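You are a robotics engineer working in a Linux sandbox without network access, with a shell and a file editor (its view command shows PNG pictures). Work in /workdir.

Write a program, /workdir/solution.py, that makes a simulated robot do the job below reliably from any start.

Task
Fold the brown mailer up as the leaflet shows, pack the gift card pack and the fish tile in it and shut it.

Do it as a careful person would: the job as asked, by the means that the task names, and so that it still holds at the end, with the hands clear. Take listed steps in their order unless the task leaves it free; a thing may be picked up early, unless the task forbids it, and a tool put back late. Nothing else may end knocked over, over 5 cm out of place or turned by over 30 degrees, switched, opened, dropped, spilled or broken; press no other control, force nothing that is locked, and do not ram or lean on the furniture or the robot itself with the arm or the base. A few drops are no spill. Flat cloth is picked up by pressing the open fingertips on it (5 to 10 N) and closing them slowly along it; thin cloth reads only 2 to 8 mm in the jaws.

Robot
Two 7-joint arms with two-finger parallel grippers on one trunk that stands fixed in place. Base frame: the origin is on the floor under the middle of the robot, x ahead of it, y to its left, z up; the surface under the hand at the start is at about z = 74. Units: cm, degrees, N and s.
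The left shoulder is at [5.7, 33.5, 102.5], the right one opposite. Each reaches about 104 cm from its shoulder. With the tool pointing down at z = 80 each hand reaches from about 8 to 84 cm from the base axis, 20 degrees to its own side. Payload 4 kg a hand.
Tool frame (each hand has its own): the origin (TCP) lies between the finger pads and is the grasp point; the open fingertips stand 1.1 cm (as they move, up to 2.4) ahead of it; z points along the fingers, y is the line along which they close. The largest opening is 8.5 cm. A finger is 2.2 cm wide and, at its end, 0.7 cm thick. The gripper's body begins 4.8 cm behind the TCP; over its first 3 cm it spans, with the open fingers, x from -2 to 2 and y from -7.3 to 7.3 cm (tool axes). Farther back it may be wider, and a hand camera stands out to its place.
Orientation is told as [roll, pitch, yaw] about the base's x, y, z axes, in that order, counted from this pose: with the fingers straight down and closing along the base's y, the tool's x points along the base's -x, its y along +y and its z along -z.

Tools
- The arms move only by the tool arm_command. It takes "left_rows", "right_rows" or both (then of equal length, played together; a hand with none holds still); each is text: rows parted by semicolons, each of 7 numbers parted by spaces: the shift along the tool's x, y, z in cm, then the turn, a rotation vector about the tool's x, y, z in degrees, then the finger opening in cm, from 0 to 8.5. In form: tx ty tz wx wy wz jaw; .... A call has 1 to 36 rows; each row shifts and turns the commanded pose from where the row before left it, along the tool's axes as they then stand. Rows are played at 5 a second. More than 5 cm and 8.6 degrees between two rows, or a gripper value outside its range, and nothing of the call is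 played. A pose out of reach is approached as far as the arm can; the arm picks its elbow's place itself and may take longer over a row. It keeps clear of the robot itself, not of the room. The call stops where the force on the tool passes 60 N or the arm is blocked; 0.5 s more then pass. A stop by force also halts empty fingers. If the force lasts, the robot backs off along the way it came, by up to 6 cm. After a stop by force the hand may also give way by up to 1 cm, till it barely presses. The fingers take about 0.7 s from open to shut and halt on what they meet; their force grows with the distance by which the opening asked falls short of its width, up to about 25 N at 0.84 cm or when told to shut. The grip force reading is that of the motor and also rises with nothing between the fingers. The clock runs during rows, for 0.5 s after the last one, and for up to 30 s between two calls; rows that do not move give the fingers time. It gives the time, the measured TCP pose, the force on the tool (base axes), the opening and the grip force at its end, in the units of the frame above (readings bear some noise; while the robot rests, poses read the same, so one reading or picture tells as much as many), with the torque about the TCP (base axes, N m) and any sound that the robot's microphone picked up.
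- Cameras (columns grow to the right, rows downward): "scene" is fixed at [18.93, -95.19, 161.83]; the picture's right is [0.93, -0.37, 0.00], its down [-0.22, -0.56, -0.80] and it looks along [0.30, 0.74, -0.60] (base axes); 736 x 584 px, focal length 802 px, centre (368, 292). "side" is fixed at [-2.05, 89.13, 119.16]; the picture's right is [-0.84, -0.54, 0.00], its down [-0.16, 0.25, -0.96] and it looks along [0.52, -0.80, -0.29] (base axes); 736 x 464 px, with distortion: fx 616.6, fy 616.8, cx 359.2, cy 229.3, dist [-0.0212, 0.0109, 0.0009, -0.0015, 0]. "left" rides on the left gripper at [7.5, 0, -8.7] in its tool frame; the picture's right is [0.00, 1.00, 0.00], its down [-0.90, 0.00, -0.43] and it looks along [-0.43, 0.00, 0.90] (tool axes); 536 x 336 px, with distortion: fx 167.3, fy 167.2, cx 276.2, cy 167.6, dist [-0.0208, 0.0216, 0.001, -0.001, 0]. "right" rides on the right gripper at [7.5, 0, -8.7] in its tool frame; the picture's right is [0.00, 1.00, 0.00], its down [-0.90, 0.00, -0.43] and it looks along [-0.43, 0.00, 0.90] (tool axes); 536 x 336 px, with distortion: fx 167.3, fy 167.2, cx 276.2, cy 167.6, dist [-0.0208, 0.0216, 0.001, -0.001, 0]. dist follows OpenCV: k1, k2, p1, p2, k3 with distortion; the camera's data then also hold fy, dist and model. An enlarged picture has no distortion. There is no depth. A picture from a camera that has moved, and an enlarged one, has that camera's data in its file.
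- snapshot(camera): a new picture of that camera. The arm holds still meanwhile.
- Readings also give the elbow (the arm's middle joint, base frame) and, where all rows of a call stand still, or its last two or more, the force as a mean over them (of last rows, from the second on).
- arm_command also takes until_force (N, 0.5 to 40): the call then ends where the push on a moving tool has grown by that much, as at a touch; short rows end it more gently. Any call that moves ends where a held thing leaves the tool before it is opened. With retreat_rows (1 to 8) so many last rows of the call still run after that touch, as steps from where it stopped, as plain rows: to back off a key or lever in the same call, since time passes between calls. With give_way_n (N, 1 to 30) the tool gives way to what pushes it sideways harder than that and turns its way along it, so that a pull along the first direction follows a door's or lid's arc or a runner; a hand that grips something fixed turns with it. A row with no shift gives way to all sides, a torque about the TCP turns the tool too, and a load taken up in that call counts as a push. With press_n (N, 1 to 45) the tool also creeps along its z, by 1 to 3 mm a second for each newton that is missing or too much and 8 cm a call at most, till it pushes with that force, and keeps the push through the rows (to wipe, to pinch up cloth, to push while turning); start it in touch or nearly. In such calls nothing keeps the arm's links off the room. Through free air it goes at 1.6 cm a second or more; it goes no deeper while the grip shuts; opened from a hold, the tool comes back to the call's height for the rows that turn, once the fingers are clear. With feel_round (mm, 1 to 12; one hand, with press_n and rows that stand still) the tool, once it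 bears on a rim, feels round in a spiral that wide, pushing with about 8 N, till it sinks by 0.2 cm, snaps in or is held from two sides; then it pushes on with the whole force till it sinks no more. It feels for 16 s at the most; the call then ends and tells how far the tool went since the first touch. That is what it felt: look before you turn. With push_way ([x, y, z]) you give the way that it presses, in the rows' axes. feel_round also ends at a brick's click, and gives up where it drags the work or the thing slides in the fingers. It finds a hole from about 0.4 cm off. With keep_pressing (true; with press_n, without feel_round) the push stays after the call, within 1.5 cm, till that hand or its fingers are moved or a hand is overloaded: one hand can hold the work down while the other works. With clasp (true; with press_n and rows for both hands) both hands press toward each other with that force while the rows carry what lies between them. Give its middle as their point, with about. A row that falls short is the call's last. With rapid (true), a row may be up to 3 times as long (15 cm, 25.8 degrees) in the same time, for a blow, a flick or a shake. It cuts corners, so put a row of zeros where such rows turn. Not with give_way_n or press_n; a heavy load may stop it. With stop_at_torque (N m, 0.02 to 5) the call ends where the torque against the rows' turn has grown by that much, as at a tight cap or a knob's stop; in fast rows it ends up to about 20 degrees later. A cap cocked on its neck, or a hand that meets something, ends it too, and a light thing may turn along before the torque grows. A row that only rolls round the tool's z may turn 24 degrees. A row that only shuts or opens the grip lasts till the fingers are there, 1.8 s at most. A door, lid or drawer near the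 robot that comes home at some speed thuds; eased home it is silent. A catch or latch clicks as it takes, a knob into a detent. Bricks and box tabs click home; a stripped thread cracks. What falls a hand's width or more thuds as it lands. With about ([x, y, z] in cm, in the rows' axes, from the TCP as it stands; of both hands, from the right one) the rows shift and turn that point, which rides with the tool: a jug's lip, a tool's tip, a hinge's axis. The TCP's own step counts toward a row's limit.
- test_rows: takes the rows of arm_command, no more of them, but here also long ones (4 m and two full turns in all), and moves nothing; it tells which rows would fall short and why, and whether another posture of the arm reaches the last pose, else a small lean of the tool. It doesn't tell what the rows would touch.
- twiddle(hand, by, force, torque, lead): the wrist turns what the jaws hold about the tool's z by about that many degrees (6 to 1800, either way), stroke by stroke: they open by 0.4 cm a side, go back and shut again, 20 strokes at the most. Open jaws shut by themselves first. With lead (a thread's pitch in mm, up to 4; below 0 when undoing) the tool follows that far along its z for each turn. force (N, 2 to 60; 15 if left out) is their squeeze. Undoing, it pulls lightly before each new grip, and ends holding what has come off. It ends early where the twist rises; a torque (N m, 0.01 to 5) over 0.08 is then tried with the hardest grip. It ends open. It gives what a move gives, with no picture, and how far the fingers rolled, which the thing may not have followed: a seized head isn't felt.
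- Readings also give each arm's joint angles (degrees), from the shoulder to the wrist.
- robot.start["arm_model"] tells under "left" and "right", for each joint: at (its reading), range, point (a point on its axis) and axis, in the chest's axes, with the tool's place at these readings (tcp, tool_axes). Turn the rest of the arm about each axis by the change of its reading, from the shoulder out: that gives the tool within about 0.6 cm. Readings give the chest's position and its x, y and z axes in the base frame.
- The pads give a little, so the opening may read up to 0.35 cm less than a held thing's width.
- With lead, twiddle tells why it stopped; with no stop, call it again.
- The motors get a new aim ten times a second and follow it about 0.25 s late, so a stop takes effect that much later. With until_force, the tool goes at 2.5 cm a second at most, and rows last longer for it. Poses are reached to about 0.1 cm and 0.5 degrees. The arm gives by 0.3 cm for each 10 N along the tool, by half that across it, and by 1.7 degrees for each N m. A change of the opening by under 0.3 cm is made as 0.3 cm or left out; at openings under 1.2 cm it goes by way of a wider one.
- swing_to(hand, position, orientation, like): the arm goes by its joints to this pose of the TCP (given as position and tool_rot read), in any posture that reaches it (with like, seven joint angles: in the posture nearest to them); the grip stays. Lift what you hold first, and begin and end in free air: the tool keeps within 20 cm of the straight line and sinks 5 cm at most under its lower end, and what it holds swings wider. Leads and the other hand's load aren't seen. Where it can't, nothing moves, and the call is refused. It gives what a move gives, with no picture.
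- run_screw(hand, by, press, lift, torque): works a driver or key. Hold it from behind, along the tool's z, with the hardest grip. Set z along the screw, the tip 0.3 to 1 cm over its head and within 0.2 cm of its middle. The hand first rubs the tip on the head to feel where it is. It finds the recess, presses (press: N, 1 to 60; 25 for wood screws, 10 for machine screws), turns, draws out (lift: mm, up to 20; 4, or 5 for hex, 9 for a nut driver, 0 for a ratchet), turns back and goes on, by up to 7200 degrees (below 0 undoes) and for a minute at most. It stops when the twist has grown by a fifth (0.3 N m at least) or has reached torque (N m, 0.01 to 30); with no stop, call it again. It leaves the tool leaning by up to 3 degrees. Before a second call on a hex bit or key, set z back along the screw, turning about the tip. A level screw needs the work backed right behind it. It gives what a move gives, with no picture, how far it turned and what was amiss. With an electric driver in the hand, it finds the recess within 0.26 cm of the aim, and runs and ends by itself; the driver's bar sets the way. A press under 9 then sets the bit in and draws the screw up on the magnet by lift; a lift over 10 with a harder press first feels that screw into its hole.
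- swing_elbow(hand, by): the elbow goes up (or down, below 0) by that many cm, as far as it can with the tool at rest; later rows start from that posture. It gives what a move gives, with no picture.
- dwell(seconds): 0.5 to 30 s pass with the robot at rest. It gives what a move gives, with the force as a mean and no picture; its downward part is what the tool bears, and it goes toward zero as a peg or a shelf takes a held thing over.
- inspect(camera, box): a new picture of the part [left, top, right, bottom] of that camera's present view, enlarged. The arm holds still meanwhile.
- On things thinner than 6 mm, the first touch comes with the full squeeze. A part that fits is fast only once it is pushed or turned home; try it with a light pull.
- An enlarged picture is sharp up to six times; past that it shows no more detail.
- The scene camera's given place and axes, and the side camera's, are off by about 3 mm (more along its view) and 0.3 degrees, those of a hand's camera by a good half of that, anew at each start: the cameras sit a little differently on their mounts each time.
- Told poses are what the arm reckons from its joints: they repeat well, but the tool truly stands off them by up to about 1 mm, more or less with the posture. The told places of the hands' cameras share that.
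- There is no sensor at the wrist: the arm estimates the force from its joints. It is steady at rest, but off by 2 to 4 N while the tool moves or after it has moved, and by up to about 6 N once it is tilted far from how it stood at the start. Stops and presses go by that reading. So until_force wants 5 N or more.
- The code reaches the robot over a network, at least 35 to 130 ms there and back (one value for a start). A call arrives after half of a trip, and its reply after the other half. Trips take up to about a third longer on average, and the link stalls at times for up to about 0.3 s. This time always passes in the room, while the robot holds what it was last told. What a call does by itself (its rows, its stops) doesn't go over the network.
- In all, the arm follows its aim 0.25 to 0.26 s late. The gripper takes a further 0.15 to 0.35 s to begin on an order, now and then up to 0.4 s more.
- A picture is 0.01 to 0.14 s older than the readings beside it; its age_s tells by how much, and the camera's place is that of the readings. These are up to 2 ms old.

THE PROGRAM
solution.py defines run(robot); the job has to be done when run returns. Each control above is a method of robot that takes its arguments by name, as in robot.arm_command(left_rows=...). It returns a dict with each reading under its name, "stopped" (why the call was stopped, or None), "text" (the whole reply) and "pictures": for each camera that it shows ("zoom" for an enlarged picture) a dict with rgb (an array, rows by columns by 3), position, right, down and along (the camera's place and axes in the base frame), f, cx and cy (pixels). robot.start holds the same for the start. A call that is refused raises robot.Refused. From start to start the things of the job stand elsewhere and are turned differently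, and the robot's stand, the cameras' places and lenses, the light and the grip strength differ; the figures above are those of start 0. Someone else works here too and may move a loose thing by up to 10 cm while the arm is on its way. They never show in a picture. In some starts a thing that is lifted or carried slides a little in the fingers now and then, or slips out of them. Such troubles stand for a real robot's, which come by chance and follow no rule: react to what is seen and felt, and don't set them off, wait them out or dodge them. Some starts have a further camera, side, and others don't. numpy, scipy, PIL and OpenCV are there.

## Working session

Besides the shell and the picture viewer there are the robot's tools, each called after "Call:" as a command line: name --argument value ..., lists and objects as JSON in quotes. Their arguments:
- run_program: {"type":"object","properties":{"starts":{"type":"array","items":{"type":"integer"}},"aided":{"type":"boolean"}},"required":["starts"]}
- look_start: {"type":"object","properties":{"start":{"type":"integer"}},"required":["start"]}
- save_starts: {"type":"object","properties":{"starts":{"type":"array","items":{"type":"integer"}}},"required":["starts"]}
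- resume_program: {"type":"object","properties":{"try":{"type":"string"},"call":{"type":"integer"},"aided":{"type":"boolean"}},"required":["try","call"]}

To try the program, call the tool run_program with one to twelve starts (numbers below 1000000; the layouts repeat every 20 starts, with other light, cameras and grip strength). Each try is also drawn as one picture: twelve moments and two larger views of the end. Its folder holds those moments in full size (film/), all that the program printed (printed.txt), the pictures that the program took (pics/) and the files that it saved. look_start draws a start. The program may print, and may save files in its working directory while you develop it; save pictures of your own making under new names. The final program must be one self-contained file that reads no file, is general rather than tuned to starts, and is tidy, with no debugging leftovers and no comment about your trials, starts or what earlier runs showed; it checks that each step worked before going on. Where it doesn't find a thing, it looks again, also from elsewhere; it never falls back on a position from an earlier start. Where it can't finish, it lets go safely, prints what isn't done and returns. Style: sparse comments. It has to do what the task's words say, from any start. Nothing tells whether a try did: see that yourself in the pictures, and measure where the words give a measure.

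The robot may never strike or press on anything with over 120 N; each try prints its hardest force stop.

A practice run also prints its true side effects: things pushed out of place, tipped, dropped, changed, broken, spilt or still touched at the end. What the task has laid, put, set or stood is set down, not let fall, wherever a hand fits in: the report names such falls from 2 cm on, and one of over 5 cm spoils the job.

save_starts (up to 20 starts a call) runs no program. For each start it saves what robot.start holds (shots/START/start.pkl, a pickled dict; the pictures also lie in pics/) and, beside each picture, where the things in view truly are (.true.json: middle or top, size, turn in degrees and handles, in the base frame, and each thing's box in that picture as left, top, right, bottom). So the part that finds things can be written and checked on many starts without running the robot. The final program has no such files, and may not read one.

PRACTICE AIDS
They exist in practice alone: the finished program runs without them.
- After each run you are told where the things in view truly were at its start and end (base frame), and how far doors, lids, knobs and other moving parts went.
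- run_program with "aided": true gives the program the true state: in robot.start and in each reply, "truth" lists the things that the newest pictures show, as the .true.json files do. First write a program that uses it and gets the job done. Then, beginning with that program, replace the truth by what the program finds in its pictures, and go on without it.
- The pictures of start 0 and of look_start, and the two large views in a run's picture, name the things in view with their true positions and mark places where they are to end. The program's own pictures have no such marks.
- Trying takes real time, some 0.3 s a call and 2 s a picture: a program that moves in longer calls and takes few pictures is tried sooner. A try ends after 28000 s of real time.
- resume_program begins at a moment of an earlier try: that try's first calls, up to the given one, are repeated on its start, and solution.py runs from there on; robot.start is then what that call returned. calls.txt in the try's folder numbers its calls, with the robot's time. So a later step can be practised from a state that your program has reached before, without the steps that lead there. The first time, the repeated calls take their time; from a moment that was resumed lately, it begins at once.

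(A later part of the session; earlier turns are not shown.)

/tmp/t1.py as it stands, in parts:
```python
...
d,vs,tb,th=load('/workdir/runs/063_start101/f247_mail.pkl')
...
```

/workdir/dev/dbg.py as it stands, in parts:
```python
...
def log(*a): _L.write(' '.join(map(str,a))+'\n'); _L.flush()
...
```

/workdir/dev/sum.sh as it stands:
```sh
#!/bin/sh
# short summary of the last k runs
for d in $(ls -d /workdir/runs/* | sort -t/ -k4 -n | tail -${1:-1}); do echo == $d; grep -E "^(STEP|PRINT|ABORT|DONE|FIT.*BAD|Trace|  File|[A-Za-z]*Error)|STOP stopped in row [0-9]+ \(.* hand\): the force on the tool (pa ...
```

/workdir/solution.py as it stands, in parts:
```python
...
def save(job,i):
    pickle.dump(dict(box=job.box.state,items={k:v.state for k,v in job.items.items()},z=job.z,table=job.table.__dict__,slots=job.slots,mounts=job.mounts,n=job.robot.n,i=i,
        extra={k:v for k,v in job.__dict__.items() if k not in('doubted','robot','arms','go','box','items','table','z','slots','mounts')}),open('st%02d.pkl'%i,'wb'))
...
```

```bash
cd /workdir; sh dev/sum.sh 4 190; grep -n "STEP 5" -A48 runs/068_start102/log.txt | cut -c1-170
```

```text
== /workdir/runs/068_start102
S 0@9 1@33 2@57 3@92 4@120 5@137
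ABORT Unfinished('the right side did not succeed') [-21.1, 28.8, -61.3, 84.6, 25.1, 81.5, 139.3] [-20.1, 25.6, -56.8, 86.5, 21.8, 78.7, 141.9]
== /workdir/runs/068_start114
S 0@13 1@38 2@62 3@97 4@125 5@142 6@296 7@345 8@359 9@373 10@385 11@402 12@422
PRINT lowering the lid: the mailer seems to have been moved
PRINT moving the mailer: the mailer seems to have been moved
PRINT lowering the lid: the mailer seems to have been moved
ABORT Unfinished('lowering the lid did not succeed') [-32.0, 25.4, -74.9, 94.3, 25.2, 79.4, 133.9] [-28.9, 23.7, -70.3, 93.8, 22.7, 78.6, 135.4]
== /workdir/runs/068_start115
S 0@12 1@36 2@60 3@95 4@126 5@143 6@202
PRINT the left side: the mailer seems to have been moved
S 7@265 8@277 9@291 10@303
PRINT packing the gift card pack: the gift card pack is not in the fingers
PRINT packing the gift card pack: the gift card pack is not in the fingers
FIT@361 gift c BAD m 1.00 1.00 1.00 (75.5 -66.1 52.0) err 34.69 -61.45 -90.0 
FIT@364 gift c BAD m 1.00 1.00 1.00 (83.7 -66.0 52.0) err 42.89 -61.36 -90.0 
FIT@367 gift c BAD m 1.00 1.00 0.17 (42.0 -3.4 113.2) err 1.21 1.19 -28.8 
ABORT Unfinished('the gift card pack is not to be seen') [2.9, 6.2, -30.6, 75.6, 3.2, 99.0, 147.0] [-27.7, 26.8, -96.0, 74.8, 28.0, 106.2, 119.5]
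== /workdir/runs/068_start118
S 0@9
#25 shove:843 l(38.9 -4.6 96.02)F(-1 2 -1) r(73.1 -19.7 96.10)F(0 0 -1)  ['right hand out of reach, approached as far as the arm can: row 12 (row 12: joint 4 at its end (1 is at the shoulder
PRINT laying the blank out: a pose is out of reach
#29 withdraw:1187 r(73.1 -19.8 96.85)F(0 0 -0)o2.99  ['right hand out of reach, approached as far as the arm can: row 1 (row 1: joint 4 at its end (1 is at the shoulder); short by 2.2 cm and
#31 withdraw:1187 r(72.9 -20.3 97.68)F(-0 0 -0)o2.99  ['right hand out of reach, approached as far as the arm can: row 1 (row 1: joint 4 at its end (1 is at the shoulder); short by 2.0 cm an
#33 withdraw:1187 r(72.7 -25.0 100.44)F(-0 1 -0)o2.99  ['right hand out of reach, approached as far as the arm can: row 3 (row 3: joint 3, 4, 5, 6 at its end (1 is at the shoulder); short by
#37 shove:843 l(39.0 -4.6 95.95)F(-1 2 -0) r(73.2 -19.6 96.17)F(-0 0 -0)  ['right hand out of reach, approached as far as the arm can: row 6 (row 6: joint 4 at its end (1 is at the shoulder)
PRINT laying the blank out: a pose is out of reach
#41 withdraw:1187 r(73.1 -19.7 96.91)F(-0 1 -1)o2.99  ['right hand out of reach, approached as far as the arm can: row 1 (row 1: joint 4 at its end (1 is at the shoulder); short by 2.2 cm an
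#43 withdraw:1187 r(73.1 -20.3 97.64)F(-1 1 -0)o2.99  ['right hand out of reach, approached as far as the arm can: row 1 (row 1: joint 4 at its end (1 is at the shoulder); short by 2.0 cm an
#45 withdraw:1187 r(72.8 -24.9 100.38)F(-1 1 -0)o2.99  ['right hand out of reach, approached as far as the arm can: row 3 (row 3: joint 3, 4, 5 at its end (1 is at the shoulder); short by 2.
#49 shove:843 l(39.0 -4.5 95.95)F(-0 1 -1) r(73.1 -19.7 96.22)F(0 0 0)  ['right hand out of reach, approached as far as the arm can: row 6 (row 6: joint 4 at its end (1 is at the shoulder); 
PRINT laying the blank out: a pose is out of reach
#53 withdraw:1187 r(73.0 -19.7 96.96)F(-0 1 -1)o2.99  ['right hand out of reach, approached as far as the arm can: row 1 (row 1: joint 4 at its end (1 is at the shoulder); short by 2.2 cm an
#55 withdraw:1187 r(72.9 -20.2 97.74)F(-1 -0 1)o2.99  ['right hand out of reach, approached as far as the arm can: row 1 (row 1: joint 4 at its end (1 is at the shoulder); short by 2.0 cm an
#57 withdraw:1187 r(72.7 -25.0 100.47)F(0 1 -1)o2.99  ['right hand out of reach, approached as far as the arm can: row 3 (row 3: joint 3, 4, 5, 6 at its end (1 is at the shoulder); short by 
#61 shove:843 l(39.1 -4.7 95.96)F(-1 0 -0) r(73.2 -19.6 96.16)F(0 -1 0)  ['right hand out of reach, approached as far as the arm can: row 6 (row 6: joint 4 at its end (1 is at the shoulder);
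PRINT laying the blank out: a pose is out of reach
#65 withdraw:1187 r(73.1 -19.7 96.84)F(-0 0 -0)o2.99  ['right hand out of reach, approached as far as the arm can: row 1 (row 1: joint 4 at its end (1 is at the shoulder); short by 2.1 cm an
#67 withdraw:1187 r(73.0 -20.2 97.60)F(-0 1 -0)o2.99  ['right hand out of reach, approached as far as the arm can: row 1 (row 1: joint 4 at its end (1 is at the shoulder); short by 2.0 cm an
#69 withdraw:1187 r(72.8 -24.2 99.98)F(1 1 0)o2.99  ['right hand out of reach, approached as far as the arm can: row 2 (row 2: joint 3, 4, 5 at its end (1 is at the shoulder); short by 1.0 c
#73 shove:843 l(39.1 -4.6 95.90)F(-2 1 -1) r(73.2 -19.6 96.19)F(-0 -1 -0)  ['right hand out of reach, approached as far as the arm can: row 6 (row 6: joint 4 at its end (1 is at the shoulder
PRINT laying the blank out: a pose is out of reach
#77 withdraw:1187 r(73.1 -19.6 96.86)F(-0 0 0)o2.99  ['right hand out of reach, approached as far as the arm can: row 1 (row 1: joint 4 at its end (1 is at the shoulder); short by 2.2 cm and
#79 withdraw:1187 r(73.0 -20.1 97.67)F(0 1 -0)o2.99  ['right hand out of reach, approached as far as the arm can: row 1 (row 1: joint 4 at its end (1 is at the shoulder); short by 2.0 cm and
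#81 withdraw:1187 r(72.8 -24.8 100.40)F(-0 0 -0)o2.99  ['right hand out of reach, approached as far as the arm can: row 3 (row 3: joint 3, 4, 5 at its end (1 is at the shoulder); short by 2.
#85 shove:843 l(39.2 -4.5 95.96)F(0 -0 -1) r(73.1 -19.6 96.15)F(-1 0 0)  ['right hand out of reach, approached as far as the arm can: row 6 (row 6: joint 4 at its end (1 is at the shoulder);
PRINT laying the blank out: a pose is out of reach
#89 withdraw:1187 r(73.1 -19.8 96.93)F(0 -0 -0)o2.99  ['right hand out of reach, approached as far as the arm can: row 1 (row 1: joint 4 at its end (1 is at the shoulder); short by 2.2 cm an
#91 withdraw:1187 r(73.0 -20.3 97.64)F(-0 0 0)o2.99  ['right hand out of reach, approached as far as the arm can: row 1 (row 1: joint 4 at its end (1 is at the shoulder); short by 2.0 cm and
#93 withdraw:1187 r(72.8 -24.9 100.42)F(-1 1 0)o2.99  ['right hand out of reach, approached as far as the arm can: row 3 (row 3: joint 3, 4, 5, 6 at its end (1 is at the shoulder); short by 
ABORT Unfinished('laying the blank out did not succeed') [11.3, 39.1, -33.3, 56.4, 19.9, 89.2, 141.6] [-33.8, 52.6, -90.3, 70.8, 54.5, 101.5, 139.2]
139:STEP 5 the right side call 137 t=295
140-#138 fold_side:981 l(43.2 3.9 83.91)F(-0 2 1) r(42.9 -22.2 82.06)F(1 -0 -1)o4.08   | 43.2 0.0 -90.9 front=84
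141-CONF@140 m 0.04 err -0.06 -0.17 0.1
142-#141 hold_down:246 l(43.2 3.9 75.64)F(-0 0 1)   | 43.2 0.0 -90.9
143-#142 hold_down:248 l(43.2 3.9 74.43)F(-3 4 21)   | 43.2 0.0 -90.9
144-#143 bear:243 l(43.2 3.9 74.41)F(-5 8 34)   | 43.2 0.0 -90.9
145-#144 turn_up:856 r(42.8 -21.6 75.80)F(0 -0 -0)o4.08   | 43.2 0.0 -90.9
146-#145 turn_up:857 r(42.8 -21.5 74.28)F(2 0 0)o4.05   | 43.2 0.0 -90.9
147-#146 turn_up:858 r(42.9 -20.3 74.25)F(2 -13 1)o4.24   | 43.2 0.0 -90.9
148-#147 turn_up:860 r(42.9 -18.3 78.67)F(1 -15 10)o4.32   | 43.2 0.0 -90.9 rR=6 iR=42
149-#148 turn_up:861    | 43.3 0.0 -90.9 iR=44
150-#149 turn_up:862 r(42.8 -21.3 75.28)F(1 -0 -0)o4.08   | 43.3 0.0 -90.9 rR=1 iR=20
151-#150 turn_up:863 r(42.9 -16.8 76.60)F(1 1 -0)o0.65   | 43.3 0.0 -90.9 oR=9 rR=11 iR=65
152-#151 turn_up:864 r(42.9 -16.8 76.64)F(3 1 -1)o0.65   | 43.3 0.0 -90.9
153-#152 turn_up:865 r(42.9 -16.5 76.69)F(2 3 -1)o0.27   | 43.3 0.0 -90.9 iR=68
154-#153 bear:243 l(43.3 3.9 74.42)F(-4 7 30)   | 43.3 0.0 -90.9
155-#154 raise_side:1004 r(43.1 -9.9 82.49)F(0 -4 -8)o0.32   | 43.3 -0.2 -90.6 tilt1 oL=2 feR=90 beR=90 oR=90 rR=-3 iR=3
156-#155 raise_side:1005    | 43.3 -0.2 -90.6 tilt1
157-#156 raise_side:1007 r(42.8 -25.1 91.13)F(2 2 0)o3.00   | 43.3 -0.2 -91.0 feR=86 beR=81 iR=23
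158-#157 right_back_wall:1013 l(45.6 9.4 76.74)F(1 1 0)o0.76   | 43.3 -0.1 -91.0 beL=86 rR=1
159-#158 right_back_wall:1016 l(45.6 9.4 76.75)F(1 1 -0)o0.27   | 43.4 -0.1 -90.0 beL=90
160-#159 right_back_wall:1017 l(45.4 9.4 75.97)F(2 0 6)o0.32   | 43.6 -0.2 -90.0 back=84
161-#160 bear:243 l(45.3 9.4 75.82)F(0 3 10)o0.32   | 43.6 -0.2 -90.0
162-#161 bear:243 l(45.3 9.4 75.59)F(-0 0 11)o0.32   | 43.6 -0.2 -90.0 back=88
163-#162 bear:243 l(45.2 9.4 75.43)F(-1 0 12)o0.32   | 43.6 -0.2 -90.0
164-#163 roll_side:1028 r(45.3 -20.7 80.41)F(0 -1 -1)o6.08   | 43.6 -0.2 -89.7 back=90 beR=87 oR=46
165-#164 roll_side:1029 r(45.5 -11.7 81.15)F(0 -1 -0)o6.08   | 43.6 -0.1 -90.3 feR=89 beR=89 oR=85 rR=3 iR=27
166-#165 roll_side:1030 r(45.6 -8.7 80.11)F(1 -4 0)o6.13   | 43.6 -0.1 -90.6 oR=90 rR=11 iR=50
167-#166 roll_side:1031 r(45.6 -9.3 76.71)F(3 4 2)o1.89   | 43.6 -0.3 -90.6 rR=30 iR=132
168-#167 roll_side:1033 r(45.5 -9.5 76.70)F(3 4 0)o1.67   | 43.6 -0.3 -90.9 rR=37 iR=129
169-#168 press_ridge:1038 r(45.8 -9.6 76.89)F(2 1 0)o1.65 STOP 7 (right hand): the held thing left the tool  | 43.7 -0.4 -89.7 rR=41 iR=127
170-#169 bear:243 l(45.3 9.2 75.19)F(-5 2 13)o0.27   | 43.8 -0.4 -89.7 back=92
171-#170 press_ridge:1038 r(45.8 -9.6 76.89)F(3 -0 3)o1.65   | 43.8 -0.4 -89.7
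172-#171 press_ridge:1039 r(45.8 -9.8 76.88)F(3 -2 3)o1.24   | 43.8 -0.4 -89.7 rR=50 iR=125
173-#172 press_ridge:1041 r(45.9 -9.8 75.70)F(-0 -5 11)o1.08   | 43.8 -0.4 -89.7 rR=55 iR=122
174-#173 bear:243 r(45.9 -9.8 75.32)F(-0 -6 15)o1.00   | 43.8 -0.4 -90.0 rR=60 iR=119
175-#174 bear:243 r(45.9 -9.8 75.26)F(-1 -7 22)o1.05   | 43.8 -0.4 -90.0 rR=63 iR=115
176-#175 press_ridge:1044    | 43.8 -0.4 -90.0 rR=66 iR=113
177-#176 bear:243 r(45.9 -9.8 75.18)F(-3 -7 31)o1.08   | 43.8 -0.4 -90.0 iR=111
178-#177 press_ridge:1044    | 43.8 -0.4 -90.0 rR=68
179-#178 bear:243 r(45.9 -9.8 75.13)F(-4 -9 40)o1.08   | 43.8 -0.4 -90.0 iR=109
180-#179 press_ridge:1044    | 43.8 -0.4 -90.0 rR=70
181-#180 bear:243 r(45.8 -9.8 75.11)F(0 1 6)o1.05 STOP 2 (right hand): the held thing left the tool  | 43.8 -0.3 -90.3
182-#181 bear:243 l(45.4 9.2 75.21)F(0 2 13)o0.32   | 43.8 -0.3 -90.3
183-#182 bear:243 r(45.9 -9.8 75.11)F(-3 -2 23)o1.05   | 43.8 -0.3 -90.3
184-#183 bear:243 r(45.8 -9.8 75.10)F(-1 -0 4)o1.05 STOP 2 (right hand): the held thing left the tool  | 43.9 -0.3 -90.3
185-#184 bear:243 l(45.5 9.2 75.20)F(-1 3 13)o0.32   | 43.9 -0.3 -90.3
186-#185 bear:243 r(45.9 -9.8 75.09)F(-3 -3 23)o1.05   | 43.9 -0.3 -90.3
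187-#186 bear:243 r(45.8 -9.7 75.05)F(-1 0 5)o1.05 STOP 2 (right hand): the held thing left the tool  | 44.0 -0.2 -90.3
```

```bash
cd /workdir; cat > dev/seg.sh <<'E'
#!/bin/sh
# seg.sh RUN_START step [width] [grep -v pattern]
awk -v s="$2" '/^STEP/{on=($2==s)} on' /workdir/runs/$(echo $1 | sed 's/_/_start/')/log.txt | grep -vE "${4:-^   J}" | sed 's/ (right hand)//;s/ (left hand)//;s/the held thing left the tool/HL/;s/   */ /g' | cut -c1-${3:-150}
E
sh dev/seg.sh 068_102 5 130 "bear|^   J" | sed -n '27,200p'
```

```text
#170 press_ridge:1038 r(45.8 -9.6 76.89)F(3 -0 3)o1.65 | 43.8 -0.4 -89.7
#171 press_ridge:1039 r(45.8 -9.8 76.88)F(3 -2 3)o1.24 | 43.8 -0.4 -89.7 rR=50 iR=125
#172 press_ridge:1041 r(45.9 -9.8 75.70)F(-0 -5 11)o1.08 | 43.8 -0.4 -89.7 rR=55 iR=122
#175 press_ridge:1044 | 43.8 -0.4 -90.0 rR=66 iR=113
#177 press_ridge:1044 | 43.8 -0.4 -90.0 rR=68
#179 press_ridge:1044 | 43.8 -0.4 -90.0 rR=70
#188 press_ridge:1044 | 44.0 -0.2 -90.3
#191 press_ridge:1049 | 44.0 -0.2 -90.3
#192 press_ridge:1050 r(45.9 -9.7 75.26)F(0 0 -3)o1.05 | 44.0 -0.3 -90.6 tilt1
#193 press_ridge:1051 r(46.0 -9.7 75.56)F(1 1 -2)o2.51 | 44.0 -0.3 -90.5 rR=64
#194 fold_side:994 r(40.8 -18.2 91.88)F(1 1 -1) | 44.0 -0.3 -91.0 rR=58 iR=104
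#195 fold_side:996 l(45.6 9.2 74.65)F(1 1 1)o3.00 | 44.0 -0.3 -91.0 back=82 beL=82 rR=39 iR=73
#196 fold_side:997 l(41.4 19.9 91.92)F(1 0 0) | 44.0 -0.3 -90.6 feR=86 beR=81 oR=52
#197 hover:605 l(47.1 19.9 101.98)F(1 -2 -0) r(46.9 -20.3 101.88)F(1 2 -2) | 44.0 -0.3 -91.0
FIT@199 mailer ok m 0.01 (44.3 -0.5 -90.0) err 0.34 -0.25 1.0 oR=56/52 rR=43/39 iR=115/73 front=81/84 back=82/82 lid=-22/-24 tuck=
#200 fold_side:981 l(44.3 3.5 83.92)F(-1 -0 0) r(44.2 -22.6 89.86)F(0 -1 -1)o3.97 | 44.0 -0.3 -91.0
CONF@202 m 0.05 err 0.34 -0.25 1.0
#203 hold_down:246 l(44.3 3.4 75.78)F(0 1 2) | 44.0 -0.3 -91.0
#204 hold_down:248 l(44.3 3.4 74.43)F(-6 3 20) | 44.0 -0.3 -91.0
#206 right_back_wall:1013 l(46.6 8.9 76.78)F(-1 1 -1)o0.73 | 44.1 -0.4 -91.0 beL=90
#207 right_back_wall:1016 l(46.6 8.9 76.81)F(-0 1 -0)o0.27 | 44.1 -0.5 -91.0
#208 right_back_wall:1017 l(46.4 8.8 76.07)F(-0 0 10)o0.27 | 44.2 -0.6 -91.0 back=92
#210 roll_side:1028 r(46.8 -21.1 80.12)F(2 -2 0)o5.99 | 44.2 -0.6 -90.6 oR=50
#211 roll_side:1029 r(46.9 -12.1 80.90)F(2 -0 -0)o5.99 | 44.2 -0.6 -90.6 beR=88 oR=52
#212 roll_side:1030 r(46.9 -9.2 79.93)F(1 -5 2)o6.05 | 44.2 -0.6 -90.6 feR=88 oR=81
#213 roll_side:1031 r(46.9 -9.7 76.45)F(2 -1 3)o1.59 | 44.2 -0.5 -90.6 feR=90 beR=90 oR=90 rR=43 iR=125
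#214 roll_side:1033 r(46.9 -9.8 76.50)F(1 2 -1)o1.51 | 44.2 -0.5 -90.9 rR=45
#215 press_ridge:1038 r(47.2 -9.9 76.76)F(2 1 2)o1.51 | 44.2 -0.6 -90.9 rR=49 iR=122
#216 press_ridge:1039 r(47.2 -10.0 76.75)F(2 -2 1)o1.16 | 44.2 -0.6 -90.9 rR=53
#217 press_ridge:1041 r(47.4 -10.1 75.58)F(-1 -5 6)o1.05 | 44.2 -0.6 -90.9 rR=58 iR=120
#220 press_ridge:1044 | 44.2 -0.6 -90.9 rR=69 iR=110
#222 press_ridge:1044 | 44.2 -0.6 -90.9
#228 press_ridge:1044 | 44.3 -0.5 -90.6
#230 press_ridge:1044 | 44.3 -0.5 -90.6
#232 press_ridge:1049 | 44.3 -0.5 -90.6
#233 press_ridge:1050 r(47.4 -10.1 75.49)F(1 -1 -3)o1.00 | 44.3 -0.5 -91.2 tilt1
#234 press_ridge:1051 r(47.4 -10.1 75.59)F(1 2 1)o2.51 | 44.2 -0.6 -91.5 rR=61
#235 fold_side:994 r(42.1 -18.6 91.75)F(1 1 -1) | 44.1 -0.6 -92.0 rR=53 iR=92
#236 fold_side:996 l(46.5 8.8 75.65)F(-0 1 -0)o3.00 | 44.2 -0.7 -92.0 back=82 beL=82 rR=40 iR=73
#237 fold_side:997 l(42.4 19.4 91.90)F(2 0 -1) | 44.2 -0.7 -91.7 feR=86 beR=81 oR=52
#238 hover:605 l(48.4 19.4 101.89)F(-0 -0 1) r(48.0 -20.7 101.84)F(0 1 -1) | 44.2 -0.7 -92.0
FIT@240 mailer ok m 0.01 (44.3 -0.8 -91.4) err 0.14 -0.15 0.6 oR=55/52 rR=30/40 iR=115/73 front=82/84 back=81/82 lid=-21/-24 tuck=
#241 fold_side:981 l(44.4 3.1 83.88)F(-0 -1 0) r(43.6 -23.0 89.76)F(1 1 -1)o4.00 | 44.2 -0.7 -92.0
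CONF@243 m 0.04 err 0.14 -0.15 0.6
#244 hold_down:246 l(44.4 3.1 75.68)F(1 0 2) | 44.2 -0.7 -92.0
#245 hold_down:248 l(44.4 3.1 74.42)F(-1 4 20) | 44.2 -0.7 -92.0
#247 right_back_wall:1013 l(46.8 8.6 76.66)F(-0 1 1)o0.68 | 44.2 -0.7 -92.0 beL=90
#248 right_back_wall:1016 l(46.8 8.6 76.68)F(1 -0 1)o0.27 | 44.2 -0.9 -92.0
#249 right_back_wall:1017 l(46.6 8.5 75.97)F(1 -0 7)o0.27 | 44.3 -0.9 -92.0 back=92
#251 roll_side:1028 r(46.3 -21.4 80.08)F(1 -0 1)o6.08 | 44.3 -0.9 -91.7 beR=88 oR=50
#252 roll_side:1029 r(46.5 -12.4 80.90)F(1 -2 -0)o6.08 | 44.3 -0.9 -91.7 oR=52
#253 roll_side:1030 r(46.6 -9.6 79.93)F(0 -6 2)o6.13 | 44.3 -0.9 -92.0 feR=88 oR=80
#254 roll_side:1031 r(46.6 -10.2 76.40)F(2 1 0)o1.65 | 44.3 -0.9 -92.0 feR=90 beR=90 oR=90 rR=42 iR=126
#255 roll_side:1033 r(46.6 -10.2 76.42)F(3 -1 -1)o1.59 | 44.3 -0.9 -92.0 rR=44 iR=124
#256 press_ridge:1038 r(46.7 -10.3 76.53)F(1 -1 -1)o1.57 STOP 3: HL | 44.3 -1.0 -91.8 rR=50 iR=120
#258 press_ridge:1038 r(46.9 -10.3 76.75)F(2 0 -1)o1.57 | 44.4 -1.0 -91.8 rR=52
#259 press_ridge:1039 r(46.9 -10.5 76.73)F(0 -3 0)o1.11 | 44.4 -1.0 -91.8 rR=56
#260 press_ridge:1041 r(47.0 -10.5 75.52)F(1 -4 7)o1.05 | 44.4 -1.0 -91.8 rR=58
#262 press_ridge:1044 | 44.4 -1.0 -91.8 rR=62 iR=116
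#265 press_ridge:1044 | 44.4 -1.0 -91.8
#274 press_ridge:1044 | 44.7 -0.8 -91.7 beL=92
#282 press_ridge:1044 | 44.8 -0.8 -92.0
#284 press_ridge:1049 | 44.9 -0.8 -92.0
#285 press_ridge:1050 r(47.2 -10.4 75.35)F(-1 0 -4)o1.05 | 44.8 -0.8 -92.0 tilt1
#286 press_ridge:1051 r(47.4 -10.3 75.64)F(-0 0 -1)o2.51 | 44.9 -0.8 -92.0 rR=64
#287 fold_side:994 r(41.7 -18.8 91.82)F(2 1 0) | 44.9 -0.8 -92.0 rR=59 iR=103
#288 fold_side:996 l(47.1 8.5 75.34)F(-0 1 0)o3.00 | 44.9 -0.8 -92.0 back=82 beL=82 rR=39 iR=73
#289 fold_side:997 l(42.8 19.1 91.90)F(1 -1 1) | 44.9 -0.8 -92.0 feR=86 beR=81 oR=52
#290 hover:605 l(48.2 19.1 101.94)F(1 1 -0) r(48.0 -21.0 101.90)F(2 1 -2) | 44.9 -0.8 -92.0
FIT@292 mailer ok m 0.02 (45.3 -1.0 -91.8) err 0.42 -0.23 0.2 oR=55/52 rR=25/39 iR=130/73 front=80/84 back=84/82 lid=-24/-24 tuck=
#293 bring_to:955 l(43.9 28.0 101.91)F(0 0 1) | 44.9 -0.8 -92.0
#294 by_front_wall:944 r(38.6 -0.9 82.95)F(2 0 2)o3.00 | 44.9 -0.8 -92.0
CONF@296 m 0.04 err 0.42 -0.23 0.2
#297 by_front_wall:946 r(39.2 -0.9 76.39)F(1 -0 -1)o0.65 | 45.6 -0.8 -92.0
#298 by_front_wall:947 r(39.2 -0.9 76.43)F(2 -0 -1)o0.27 | 45.4 -0.8 -91.7 front=89
#299 by_front_wall:948 r(36.4 0.0 76.43)F(3 0 -0)o0.27 | 42.6 0.2 -90.3 back=79
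#300 bring_to:956 r(36.3 -22.0 93.77)F(2 1 -0) | 42.6 0.3 -90.0 front=84
#301 hover:605 l(46.4 19.9 101.91)F(0 1 0) r(46.2 -20.0 101.95)F(1 -0 -1) | 42.6 0.3 -90.0
FIT@303 mailer ok m 0.02 (43.2 0.1 -89.5) err 0.58 -0.25 0.5 oR=55/51 rR=34/39 iR=130/73 front=79/84 back=82/79 lid=-25/-24 tuck=2
#304 fold_side:981 l(43.1 4.0 83.90)F(0 0 0) r(43.2 -22.0 89.82)F(-0 -1 -1)o4.05 | 42.6 0.3 -90.0
CONF@306 m 0.09 err 0.58 -0.25 0.5
#307 hold_down:246 l(43.1 4.0 75.69)F(-1 0 1) | 42.6 0.3 -90.0
#308 hold_down:248 l(43.2 4.0 74.40)F(-1 4 20) | 42.6 0.3 -90.0
#310 right_back_wall:1013 l(45.4 9.4 76.77)F(0 0 -1)o0.76 | 42.7 0.2 -90.0 beL=91
#311 right_back_wall:1016 l(45.4 9.5 76.78)F(0 0 -1)o0.27 | 42.7 0.0 -90.0
#312 right_back_wall:1017 l(45.1 9.4 76.08)F(0 -0 8)o0.27 | 42.9 -0.1 -90.0 back=90
#314 roll_side:1028 r(45.8 -20.4 80.10)F(0 -2 1)o6.08 | 42.9 -0.1 -89.5 back=92 oR=50
#315 roll_side:1029 r(45.7 -11.4 80.91)F(1 -2 -1)o6.08 | 42.9 -0.1 -89.7 beR=88 oR=53
#316 roll_side:1030 r(45.8 -8.6 79.91)F(1 -6 2)o6.16 | 42.9 -0.1 -89.7 feR=88 oR=81
#317 roll_side:1031 r(45.8 -9.1 76.44)F(2 -2 2)o1.59 | 42.9 0.0 -90.0 feR=90 beR=90 oR=90 rR=50 iR=120
#318 roll_side:1033 r(45.7 -9.2 76.51)F(2 1 -3)o1.57 | 42.9 0.0 -90.0
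#319 press_ridge:1038 r(46.1 -9.3 76.76)F(1 1 2)o1.51 | 42.9 0.0 -89.7 rR=52
#320 press_ridge:1039 r(46.1 -9.5 76.69)F(2 -1 1)o1.05 | 42.9 0.0 -89.7 rR=57
#321 press_ridge:1041 r(46.0 -9.5 75.45)F(0 0 3)o1.00 STOP 5: HL | 42.9 0.0 -89.7 rR=60
#325 press_ridge:1044 | 42.9 0.0 -89.7
#327 press_ridge:1044 | 42.9 0.0 -89.7 iR=109
#329 press_ridge:1044 | 42.9 0.0 -89.7 rR=72
#337 press_ridge:1044 | 43.1 0.1 -89.7
#339 press_ridge:1049 | 43.1 0.1 -89.7
#340 press_ridge:1050 r(46.3 -9.4 75.48)F(-2 1 -4)o1.05 | 43.2 0.0 -89.7 tilt1
#341 press_ridge:1051 r(46.4 -9.4 75.64)F(0 -0 -0)o2.51 | 43.2 0.0 -89.7 rR=62
#342 fold_side:994 r(41.1 -18.0 91.83)F(1 0 -1) | 43.1 0.0 -90.0 rR=53 iR=91
#343 fold_side:996 l(45.3 9.5 75.44)F(2 2 1)o3.00 | 43.1 0.0 -90.0 back=82 beL=82 rR=40 iR=73
#344 fold_side:997 l(41.1 20.0 91.97)F(2 -0 1) | 43.1 0.0 -90.3 feR=86 beR=81 oR=52
#345 hover:605 l(47.2 20.0 101.88)F(0 2 -1) r(46.8 -20.0 101.81)F(1 1 -2) | 43.1 0.0 -90.0
FIT@347 mailer ok m 0.01 (43.2 -0.2 -90.0) err 0.13 -0.23 0.0 oR=55/52 rR=27/40 iR=104/73 front=83/84 back=80/82 lid=-18/-24 tuck=
ABORT Unfinished('the right side did not succeed') [-21.1, 28.8, -61.3, 84.6, 25.1, 81.5, 139.3] [-20.1, 25.6, -56.8, 86.5, 21.8, 
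```

```bash
cd /workdir; for r in 068_115 068_114; do for s in 5 6; do echo $r $s; sh dev/seg.sh $r $s 130 "^   J" | grep -E "roll_side|press_ridge|FIT|CONF|PRINT|click" | grep -E "rR=|iR=|rL=|iL=|click|CONF|PRINT" | cut -d' ' -f2- | head -24; done; done
```

```text
068_115 5
m 0.05 err -0.08 -0.17 0.3
roll_side:1029 r(45.3 -11.4 81.19)F(0 1 -1)o6.01 | 43.4 0.0 -90.5 beR=89 oR=86 rR=3 iR=27
roll_side:1030 r(45.4 -8.3 80.17)F(1 2 2)o6.03 | 43.4 0.0 -90.5 feR=90 oR=90 rR=11 iR=52
roll_side:1031 r(45.4 -9.1 76.76)F(-1 1 2)o1.92 | 43.4 0.0 -90.5 rR=30 iR=132
roll_side:1033 r(45.3 -9.2 76.76)F(1 1 -0)o1.81 | 43.4 0.0 -90.6 rR=34 iR=130
press_ridge:1038 r(45.7 -9.3 77.14)F(1 -0 5)o1.68 | 43.5 -0.1 -90.0 rR=40 iR=128
press_ridge:1039 r(45.7 -9.5 77.05)F(-0 -3 6)o1.27 | 43.5 -0.1 -90.0 rR=48 iR=125
press_ridge:1041 r(45.8 -9.6 75.73)F(-0 -4 7)o1.12 | 43.5 0.0 -90.0 rR=55 iR=122
press_ridge:1044 | 43.5 0.0 -90.0 rR=60
press_ridge:1044 | 43.6 0.1 -90.0 iR=107
press_ridge:1044 STOP stopped: passed its limit at 60 N ['heard: click, click'] | 43.6 0.1 -90.3 rR=89 iR=92
mailer ok m 0.06 (44.2 -0.3 -89.7) err 0.55 -0.32 0.3 oR=91/90 rR=88/88 iR=91/92 front=81/88 back=95/91 lid=-27/-23 tuck=2
068_115 6
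m 0.22 err 0.55 -0.32 0.3
the left side: the mailer seems to have been moved
mailer ok m 0.05 (44.2 -0.3 -89.7) err 0.55 -0.32 0.3 oL=0/-0 rL=0/0 iL=0/0 front=84/88 back=95/91 lid=-27/-23 tuck=23/23
roll_side:1028 l(46.6 20.2 80.34)F(-0 0 1)o6.03 | 44.0 -0.5 -90.9 oL=48 rL=1 iR=84
roll_side:1029 l(46.7 11.2 81.16)F(0 0 1)o6.03 | 44.0 -0.5 -90.9 beL=89 oL=84 rL=3 iL=26
roll_side:1030 l(46.7 8.0 80.16)F(1 2 4)o6.03 | 44.0 -0.5 -90.9 feL=90 oL=90 rL=10 iL=49
roll_side:1031 l(46.8 8.5 76.73)F(-0 -4 4)o1.96 | 44.0 -0.5 -90.9 rL=26 iL=134
roll_side:1033 l(46.7 8.6 76.71)F(0 -5 -0)o1.76 | 44.0 -0.5 -90.9 rL=33 iL=131
press_ridge:1038 l(47.1 8.8 77.19)F(0 0 2)o1.64 STOP 7: HL | 44.1 -0.4 -90.9 rL=40 iL=128
press_ridge:1039 l(47.0 9.0 76.93)F(2 0 5)o1.20 | 44.1 -0.4 -90.9 rL=50 iL=125
press_ridge:1041 l(47.1 9.1 75.68)F(0 2 9)o1.12 | 44.1 -0.4 -90.9 rL=55 iL=122
press_ridge:1044 | 44.1 -0.4 -91.2 rL=64 iL=115
bear:243 l(47.0 9.1 75.09)F(1 1 7)o0.99 STOP 2: HL ['heard: click, click'] | 44.1 -0.4 -91.2 rL=81 iL=100
press_ridge:1044 | 44.1 -0.4 -91.2 rL=89 iL=91
press_ridge:1049 | 44.1 -0.4 -91.2 rL=92 iL=89
press_ridge:1051 l(47.0 9.0 75.45)F(1 0 2)o2.56 | 44.1 -0.4 -91.2 rL=90
mailer ok m 0.03 (44.2 -0.6 -91.6) err 0.15 -0.24 -0.4 oL=92/90 rL=88/90 iL=91/89 front=87/89 back=89/90 lid=-22/-23 tuck=
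068_114 5
m 0.05 err 0.12 0.10 -0.1
roll_side:1029 r(45.7 -11.6 81.03)F(1 -1 3)o6.00 | 43.6 -0.1 -90.0 beR=90 oR=87 iR=25
roll_side:1030 r(45.7 -8.5 80.04)F(0 -2 4)o6.04 | 43.6 -0.1 -90.0 feR=90 oR=90 rR=11 iR=52
roll_side:1031 r(45.8 -9.1 76.74)F(-0 1 5)o2.04 | 43.6 -0.1 -90.0 rR=26 iR=134
roll_side:1033 r(45.8 -9.2 76.70)F(1 2 2)o1.84 | 43.6 -0.1 -90.0 rR=32 iR=131
press_ridge:1038 r(46.0 -9.3 77.15)F(2 0 6)o1.64 | 43.8 -0.2 -89.4 rR=40 iR=128
press_ridge:1039 r(46.1 -9.5 76.99)F(1 -2 4)o1.28 | 43.8 -0.2 -89.4 rR=48 iR=126
press_ridge:1041 r(46.1 -9.6 75.78)F(1 -3 10)o1.12 | 43.8 -0.2 -89.4 rR=54 iR=123
press_ridge:1044 | 43.8 -0.2 -89.4 rR=59
press_ridge:1044 | 43.8 -0.2 -89.4 rR=68 iR=110
press_ridge:1049 | 43.9 -0.3 -89.5 rR=72
press_ridge:1051 r(46.2 -9.6 75.56)F(2 -2 -1)o2.56 | 44.0 -0.3 -89.4 rR=61
mailer ok m 0.02 (44.3 -0.3 -88.9) err 0.20 0.00 0.1 oR=56/52 rR=11/39 iR=111/74 front=82/84 back=80/82 lid=-17/-24 tuck=1
m 0.06 err 0.20 0.00 0.1
roll_side:1031 r(47.1 -9.3 76.47)F(0 -1 2)o1.64 | 44.3 -0.2 -88.8 feR=90 beR=90 oR=90 rR=42 iR=126
roll_side:1033 r(47.0 -9.4 76.50)F(-1 1 1)o1.52 | 44.3 -0.3 -88.8 rR=45 iR=124
press_ridge:1038 r(47.2 -9.4 76.55)F(0 -1 1)o1.56 STOP 3: HL | 44.2 -0.3 -88.5 rR=50 iR=120
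press_ridge:1039 r(47.3 -9.7 76.79)F(1 -4 -0)o1.16 | 44.3 -0.4 -89.1 rR=53 iR=122
press_ridge:1041 r(47.4 -9.7 75.59)F(2 -6 7)o1.04 | 44.3 -0.3 -88.8 rR=58 iR=120
press_ridge:1044 | 44.3 -0.3 -88.8 rR=65 iR=114
press_ridge:1044 | 44.3 -0.3 -89.1 rR=71 iR=108
press_ridge:1051 r(47.7 -9.7 75.67)F(2 -1 2)o2.56 | 44.5 -0.3 -89.1 rR=61
mailer ok m 0.05 (45.1 -0.3 -88.9) err 0.58 0.00 0.1 oR=54/52 rR=23/39 iR=130/74 front=78/84 back=84/82 lid=-23/-24 tuck=1
m 0.07 err 0.58 0.00 0.2
068_114 6
m 0.08 err -0.25 0.15 -0.4
roll_side:1028 l(45.0 20.4 80.23)F(-1 5 -1)o6.08 | 43.4 -0.3 -88.5 oL=47 rL=1
roll_side:1029 l(45.3 11.4 81.09)F(-1 6 -3)o6.08 | 43.4 -0.3 -88.5 beL=89 oL=83 rL=3 iL=29
roll_side:1030 l(45.3 8.4 80.06)F(-2 7 -2)o6.08 | 43.4 -0.4 -88.5 feL=90 oL=90 rL=10 iL=50
roll_side:1031 l(45.4 8.7 76.60)F(-0 -5 0)o1.84 | 43.4 -0.3 -88.5 rL=30 iL=132
roll_side:1033 l(45.3 8.8 76.59)F(-0 -7 0)o1.72 | 43.4 -0.3 -88.5 rL=34
press_ridge:1038 l(45.6 9.0 76.78)F(1 2 -1)o1.64 STOP 4: HL | 43.4 -0.2 -88.5 rL=39 iL=128
press_ridge:1038 l(45.5 9.0 76.97)F(1 -1 5)o1.56 | 43.5 -0.2 -88.5 rL=42
press_ridge:1039 l(45.5 9.2 76.86)F(-1 -1 1)o1.24 | 43.5 -0.2 -88.5 rL=49 iL=125
press_ridge:1041 l(45.7 9.3 75.67)F(-2 2 9)o1.08 | 43.5 -0.2 -88.5 rL=55 iL=122
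press_ridge:1044 | 43.5 -0.2 -88.8 rL=73 iL=106
bear:243 l(45.5 9.4 75.06)F(-2 0 4)o0.96 STOP 2: HL ['heard: click, click'] | 43.4 -0.1 -88.5 rL=82 iL=98
press_ridge:1050 l(45.7 9.4 75.29)F(-2 2 -4)o0.96 | 43.5 -0.1 -88.8 iL=93
press_ridge:1051 l(45.7 9.3 75.54)F(-1 0 -1)o2.44 | 43.5 -0.1 -88.8 rL=86
mailer ok m 0.03 (44.6 0.0 -88.7) err 1.05 0.10 0.2 oL=86/90 rL=89/86 iL=91/93 front=79/89 back=94/89 lid=-25/-24 tuck=17/
```

```bash
cd /workdir; for r in runs/06[345]_start101 runs/068_start114 runs/068_start115 runs/068_start102; do echo $r; grep -E "front=|back=|click|^STEP [3-7]" $r/log.txt | grep -v FIT | sed -E 's/^(#[0-9]+ [a-z_]+):[0-9]+.*(click|\|)/\1 \2/; s/ [0-9.-]+ [0-9.-]+ [0-9.-]+//; s/ (fe|be|o|r|i|w)[LR]=-?[0-9]+//g; s/ (lid|tuck)=-?[0-9]+//g; s/ call.*//' | tr '\n' ';' | cut -c1-1500; echo; done
```

```text
runs/063_start101
#55 turn_up | front=43;#57 turn_up | front=20;#58 turn_up | front=83;#60 turn_up | front=89;#63 fold_front | tilt2 front=142 back=2;#64 fold_front | front=145 back=0;#65 fold_front | front=90;#66 fold_front | front=84;#90 fold_back | back=100;#92 fold_back | back=63;#93 fold_back | back=49;#94 fold_back | back=70;#95 fold_back | back=132;#96 fold_back | back=137;#97 fold_back | back=143;#98 fold_back | back=145;#99 fold_back | back=147;#100 fold_back | back=92;#101 fold_back | back=81;STEP 3 the left ears;#111 by_front_wall | front=90 back=79;#112 by_front_wall | back=77;#113 bring_to | front=84;#122 by_front_wall | front=90;#123 by_front_wall | back=75;#127 fold_ears | back=80;#128 fold_ears | back=74;STEP 4 the right ears;#134 fold_ears | front=84;#139 by_front_wall | front=90;#144 fold_ears | tilt1 front=92 back=92;#146 fold_ears | front=90 back=82;STEP 5 the right side;#151 fold_side | front=85;#167 fold_side | tilt1 back=70;#169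 fold_side | front=83;#175 fold_side | back=72;#180 fold_side | back=75;#183 fold_side | back=78;#186 fold_side | back=82;#194 bear | back=84;#195 bear | front=87 back=87;STEP 6 the left side;#236 fold_side |;#237 bear | front=89 back=89;

runs/064_start101
STEP 4 the right ears;#134 fold_ears | front=84 back=74;#139 by_front_wall | front=90;#144 fold_ears | back=78;#146 fold_ears | back=76;STEP 5 the right side;#151 fold_side | front=85;#173 right_back_wall | back=87;

runs/065_start101
STEP 5 the right side;#151 fold_side | front=85 back=76;#173 right_back_wall | back=87;#181 bear | back=89;#195 bear |;#197 press_ridge | back=91;#201 fold_side | front=88;STEP 6 the left side;#224 raise_side | tilt1 back=87;#245 bear |;#246 bear | back=89;STEP 7 the right wing;#299 fold_wing | tilt2 front=90;#358 lower_lid | tilt1 back=91;

runs/068_start114
#48 turn_up | front=42;#50 turn_up | front=19;#51 turn_up | front=82;#53 turn_up | front=89;#56 fold_front | front=141;#57 fold_front | front=145;#58 fold_front | front=90;#59 fold_front | front=84;#82 fold_back | back=100;#84 fold_back | back=63;#85 fold_back | back=49;#86 fold_back | back=70;#87 fold_back | back=131;#88 fold_back | back=137;#89 fold_back | back=142;#90 fold_back | back=145;#91 fold_back | back=148;#92 fold_back | back=92;#93 fold_back | back=81;STEP 3 the left ears;#103 by_front_wall | front=90 back=79;#104 by_front_wall | back=75;#105 bring_to | front=84;#114 by_front_wall | front=90;STEP 4 the right ears;#126 fold_ears | front=84;#131 by_front_wall | front=90;#137 fold_ears | back=69;STEP 5 the right side;#143 fold_side | front=84;#164 right_back_wall | back=81;#165 bear | back=84;#166 bear | back=86;#167 bear | back=90;#169 bear | back=92;#200 fold_side | back=82;#213 right_back_wall | back=92;#249 fold_side |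 back=82;#259 by_front_wall | front=89 back=80;#261 bring_to | front=84;#271 right_back_wall | back=78;#273 right_back_wall | back=89;#285 bear |;#291 fold_side | front=88;#292 fold_side | back=91;STEP 6 the left side;#314 raise_side | back=89;#331 bear |;STEP 7 the right wing;#368 fold_wing | tilt1 front=90;#453 lower_lid | back=91;

runs/068_start115
#46 turn_up | front=43;#48 turn_up | front=20;#49 turn_up | front=82;#51 turn_up | front=89;#54 fold_front | tilt1 front=141;#55 fold_front | front=145;#56 fold_front | front=90;#57 fold_front | front=84;#80 fold_back | back=100;#82 fold_back | back=63;#83 fold_back | back=49;#84 fold_back | back=69;#85 fold_back | back=132;#86 fold_back | back=137;#87 fold_back | back=143;#88 fold_back | back=145;#89 fold_back | back=147;#90 fold_back | back=92;#91 fold_back | back=81;STEP 3 the left ears;#101 by_front_wall | front=90 back=79;#102 by_front_wall | back=76;#103 bring_to | front=84;#115 by_front_wall | front=90;#121 fold_ears | back=72;STEP 4 the right ears;#127 fold_ears | front=84;#132 by_front_wall | tilt1 front=89;#137 fold_ears | tilt1 back=77;#138 fold_ears | tilt1 back=72;STEP 5 the right side;#144 fold_side | front=84;#165 right_back_wall | back=83;#166 bear | back=88;#167 bear | back=92;#189 press_ridge |;#197 fold_side | front=88;STEP 6 the left side;#233 raise_side | tilt1 back=90;#250 bear |;STEP 7 the right wing;#284 fold_wing | tilt3 front=90;

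runs/068_start102
#43 turn_up | front=44;#45 turn_up | front=21;#46 turn_up | front=82;#48 turn_up | front=89;#51 fold_front | tilt1 front=141;#52 fold_front | tilt1 front=145;#53 fold_front | front=90;#54 fold_front | front=84;#77 fold_back | back=100;#79 fold_back | back=63;#80 fold_back | back=49;#81 fold_back | back=70;#82 fold_back | back=131;#83 fold_back | back=137;#84 fold_back | back=143;#85 fold_back | back=145;#86 fold_back | back=148;#87 fold_back | back=92;#88 fold_back | back=82;STEP 3 the left ears;#97 by_front_wall | back=80;#98 by_front_wall | front=90;#99 by_front_wall | back=76;#100 bring_to | front=84;#109 by_front_wall | tilt1 front=89;#113 fold_ears | tilt1 back=74;#114 fold_ears | tilt1 back=78;#115 fold_ears | tilt1 back=75;STEP 4 the right ears;#121 fold_ears | front=84;#126 by_front_wall | front=90;#131 fold_ears | back=78;#132 fold_ears | back=73;STEP 5 the right side;#138 fold_side | front=84;#159 right_back_wall | back=84;#161 bear | back=88;#163 roll_side | back=90;#169 bear | back=92;#195 fold_side | back=82;#208 right_back_wall | back=92;#236 fold_side | back=82;#249 right_back_wall | back=92;#288 fold_side | back=82;#298 by_front_wall | front=89;#299 by_front_wall | back=79;#300 bring_to | front=84;#312 right_back_wall | back=90;#314 roll_side | back=92;#343 fold_side | back=82;
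```

```bash
cd /workdir; cat > /tmp/exp.py <<'E'
def run(robot):
    import numpy as np
    from PIL import Image
    ims=[]
    st=robot.start
    def box(cam,pt,w):
        r=robot.snapshot(camera=cam); p=r['pictures'][cam]; d=np.array(pt)-p['position']; z=d@p['along']
        x,y=p['cx']+p['f']*(d@p['right'])/z,p['cy']+p['f']*(d@p['down'])/z; h=w*p['f']/z
        H,W=p['rgb'].shape[:2]
        r=robot.inspect(camera=cam,box=[int(max(0,x-h)),int(max(0,y-h*.7)),int(min(W,x+h)),int(min(H,y+h*.7))])
        ims.append(Image.fromarray(r['pictures']['zoom']['rgb']).resize((700,490)))
        print(cam,{t['name'][13:]:t['now'] for t in r['truth'] if 'now' in t and 'left' not in t['name']})
    box('scene',(43.8,-10,78),10)
    box('left',(43.8,-10,78),10)
    box('right',(41.8,-10,78),7)
    try: box('side',(43.8,-10,78),10)
    except Exception as e: print('no side')
    im=Image.new('RGB',(1400,980))
    for i,x in enumerate(ims): im.paste(x,((i%2)*700,(i//2)*490))
    im.save('jam.png')
E
cp /tmp/exp.py solution.py
```

```text
(no output)
```

Call:
resume_program --try "068_start102" --call 179 --aided true

```text
start 102: the program ran to its end; ended at 375 s after 8 calls; force stops 0; side effects: mailer left back ear is still touched; mailer right side is still touched; mailer right roll is still touched; mailer right inner is still touched; picture: runs/069_start102/film.png
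truly, at the start (base frame, cm): brown mailer middle [37.7, 1.1, 74.1], turned -72.0 degrees; gift card pack middle [70.9, -24.1, 74.8], turned 105.0 degrees; brown mailer inside top [38.0, 1.2, 74.3], turned -72.0 degrees; fish tile middle [42.5, 22.7, 74.8], turned -53.0 degrees; brown mailer left lid wing middle [51.8, 17.2, 74.1], turned to 0.0 degrees (shut 90.0, open 0.0); brown mailer right wall top middle [42.7, -14.4, 74.1], turned to 0.0 degrees (shut 90.0, open 0.0); brown mailer right inner wall middle [43.7, -17.6, 74.1], turned to 0.0 degrees (shut 90.0, open 0.0); brown mailer right outer wall middle [41.6, -11.2, 74.1], turned to 0.0 degrees (shut 90.0, open 0.0); brown mailer left back ear middle [42.5, 15.5, 74.1], turned to 0.0 degrees (shut 90.0, open 0.0); brown mailer right back ear middle [50.0, -7.8, 74.1], turned to 0.0 degrees (shut 90.0, open 0.0); brown mailer right front ear middle [32.8, -13.3, 74.1], turned to -0.0 degrees (shut 90.0, open 0.0); brown mailer lid middle [55.0, 6.7, 74.1], turned to -0.0 degrees (shut 90.0, open 0.0); brown mailer left wall top middle [32.7, 16.6, 74.1], turned to 0.0 degrees (shut 90.0, open 0.0); brown mailer left inner wall middle [31.6, 19.8, 74.1], turned to 0.0 degrees (shut 90.0, open 0.0); brown mailer left outer wall middle [33.7, 13.4, 74.1], turned to 0.0 degrees (shut 90.0, open 0.0); brown mailer back wall middle [46.4, 3.9, 74.1], turned to -0.0 degrees (shut 90.0, open 0.0)
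truly, at the end (base frame, cm): brown mailer middle [43.8, -0.4, 74.1], turned -90.0 degrees; gift card pack middle [70.9, -24.1, 74.8], turned 105.0 degrees; brown mailer inside top [44.2, -0.4, 74.3], turned -90.0 degrees; fish tile middle [44.5, 32.5, 74.8], turned -60.0 degrees; brown mailer right outer wall middle [43.8, -10.2, 77.2], turned to 89.9 degrees (shut 90.0, open 0.0); brown mailer right inner wall middle [43.8, -9.5, 77.5], turned to 108.8 degrees (shut 90.0, open 0.0); brown mailer left back ear middle [47.1, 9.2, 77.0], turned to 89.3 degrees (shut 90.0, open 0.0); brown mailer right wall top middle [43.8, -9.9, 80.4], turned to 69.6 degrees (shut 90.0, open 0.0); brown mailer right front ear middle [40.1, -9.9, 77.3], turned to 89.6 degrees (shut 90.0, open 0.0); brown mailer left front ear middle [40.1, 9.1, 77.3], turned to 89.4 degrees (shut 90.0, open 0.0); brown mailer left outer wall middle [43.8, 12.5, 74.2], turned to 0.6 degrees (shut 90.0, open 0.0); brown mailer left wall top middle [43.8, 15.9, 74.2], turned to 0.5 degrees (shut 90.0, open 0.0); brown mailer left inner wall middle [43.7, 19.2, 74.3], turned to 0.3 degrees (shut 90.0, open 0.0); brown mailer back wall middle [49.9, -0.4, 77.2], turned to 91.4 degrees (shut 90.0, open 0.0); brown mailer left lid wing middle [52.1, 10.6, 85.9], turned to 0.4 degrees (shut 90.0, open 0.0); brown mailer right lid wing middle [52.1, -11.3, 85.9], turned to 0.3 degrees (shut 90.0, open 0.0)
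truly, parts that move: brown mailer left lid wing turns from 90 (shut) to 0 (open) degrees: 0 at the start, 0 to 0.4 on the way, 0.4 at the end; brown mailer right wall top turns from 90 (shut) to 0 (open) degrees: 0 at the start, -3.1 to 69.6 on the way, 69.6 at the end; brown mailer right inner wall turns from 90 (shut) to 0 (open) degrees: 0 at the start, 0 to 131.8 on the way, 108.8 at the end; brown mailer right outer wall turns from 90 (shut) to 0 (open) degrees: 0 at the start, -0.1 to 90.5 on the way, 89.9 at the end; brown mailer left back ear turns from 90 (shut) to 0 (open) degrees: 0 at the start, -33.3 to 141.9 on the way, 89.3 at the end; brown mailer right back ear turns from 90 (shut) to 0 (open) degrees: 0 at the start, -33.3 to 141.7 on the way, 89.6 at the end; brown mailer right front ear turns from 90 (shut) to 0 (open) degrees: -0 at the start, -18.6 to 148.8 on the way, 89.6 at the end; brown mailer lid turns from 90 (shut) to 0 (open) degrees: -0 at the start, -49.5 to 6.7 on the way, -23.9 at the end
scene {'right outer wall': 89.9, 'right inner wall': 108.8, 'right back ear': 89.6, 'right wall top': 69.6, 'right front ear': 89.6, 'back wall': 91.4}
left {'right outer wall': 89.9, 'right inner wall': 108.8, 'right back ear': 89.6, 'right wall top': 69.6, 'right front ear': 89.6, 'back wall': 91.4}
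right {'right outer wall': 89.9, 'right inner wall': 108.8, 'right back ear': 89.6, 'right wall top': 69.6, 'right front ear': 89.6, 'back wall': 91.4}
side {'right outer wall': 89.9, 'right inner wall': 108.8, 'right wall top': 69.6, 'right front ear': 89.6, 'back wall': 91.4, 'right lid wing': 0.3}
```

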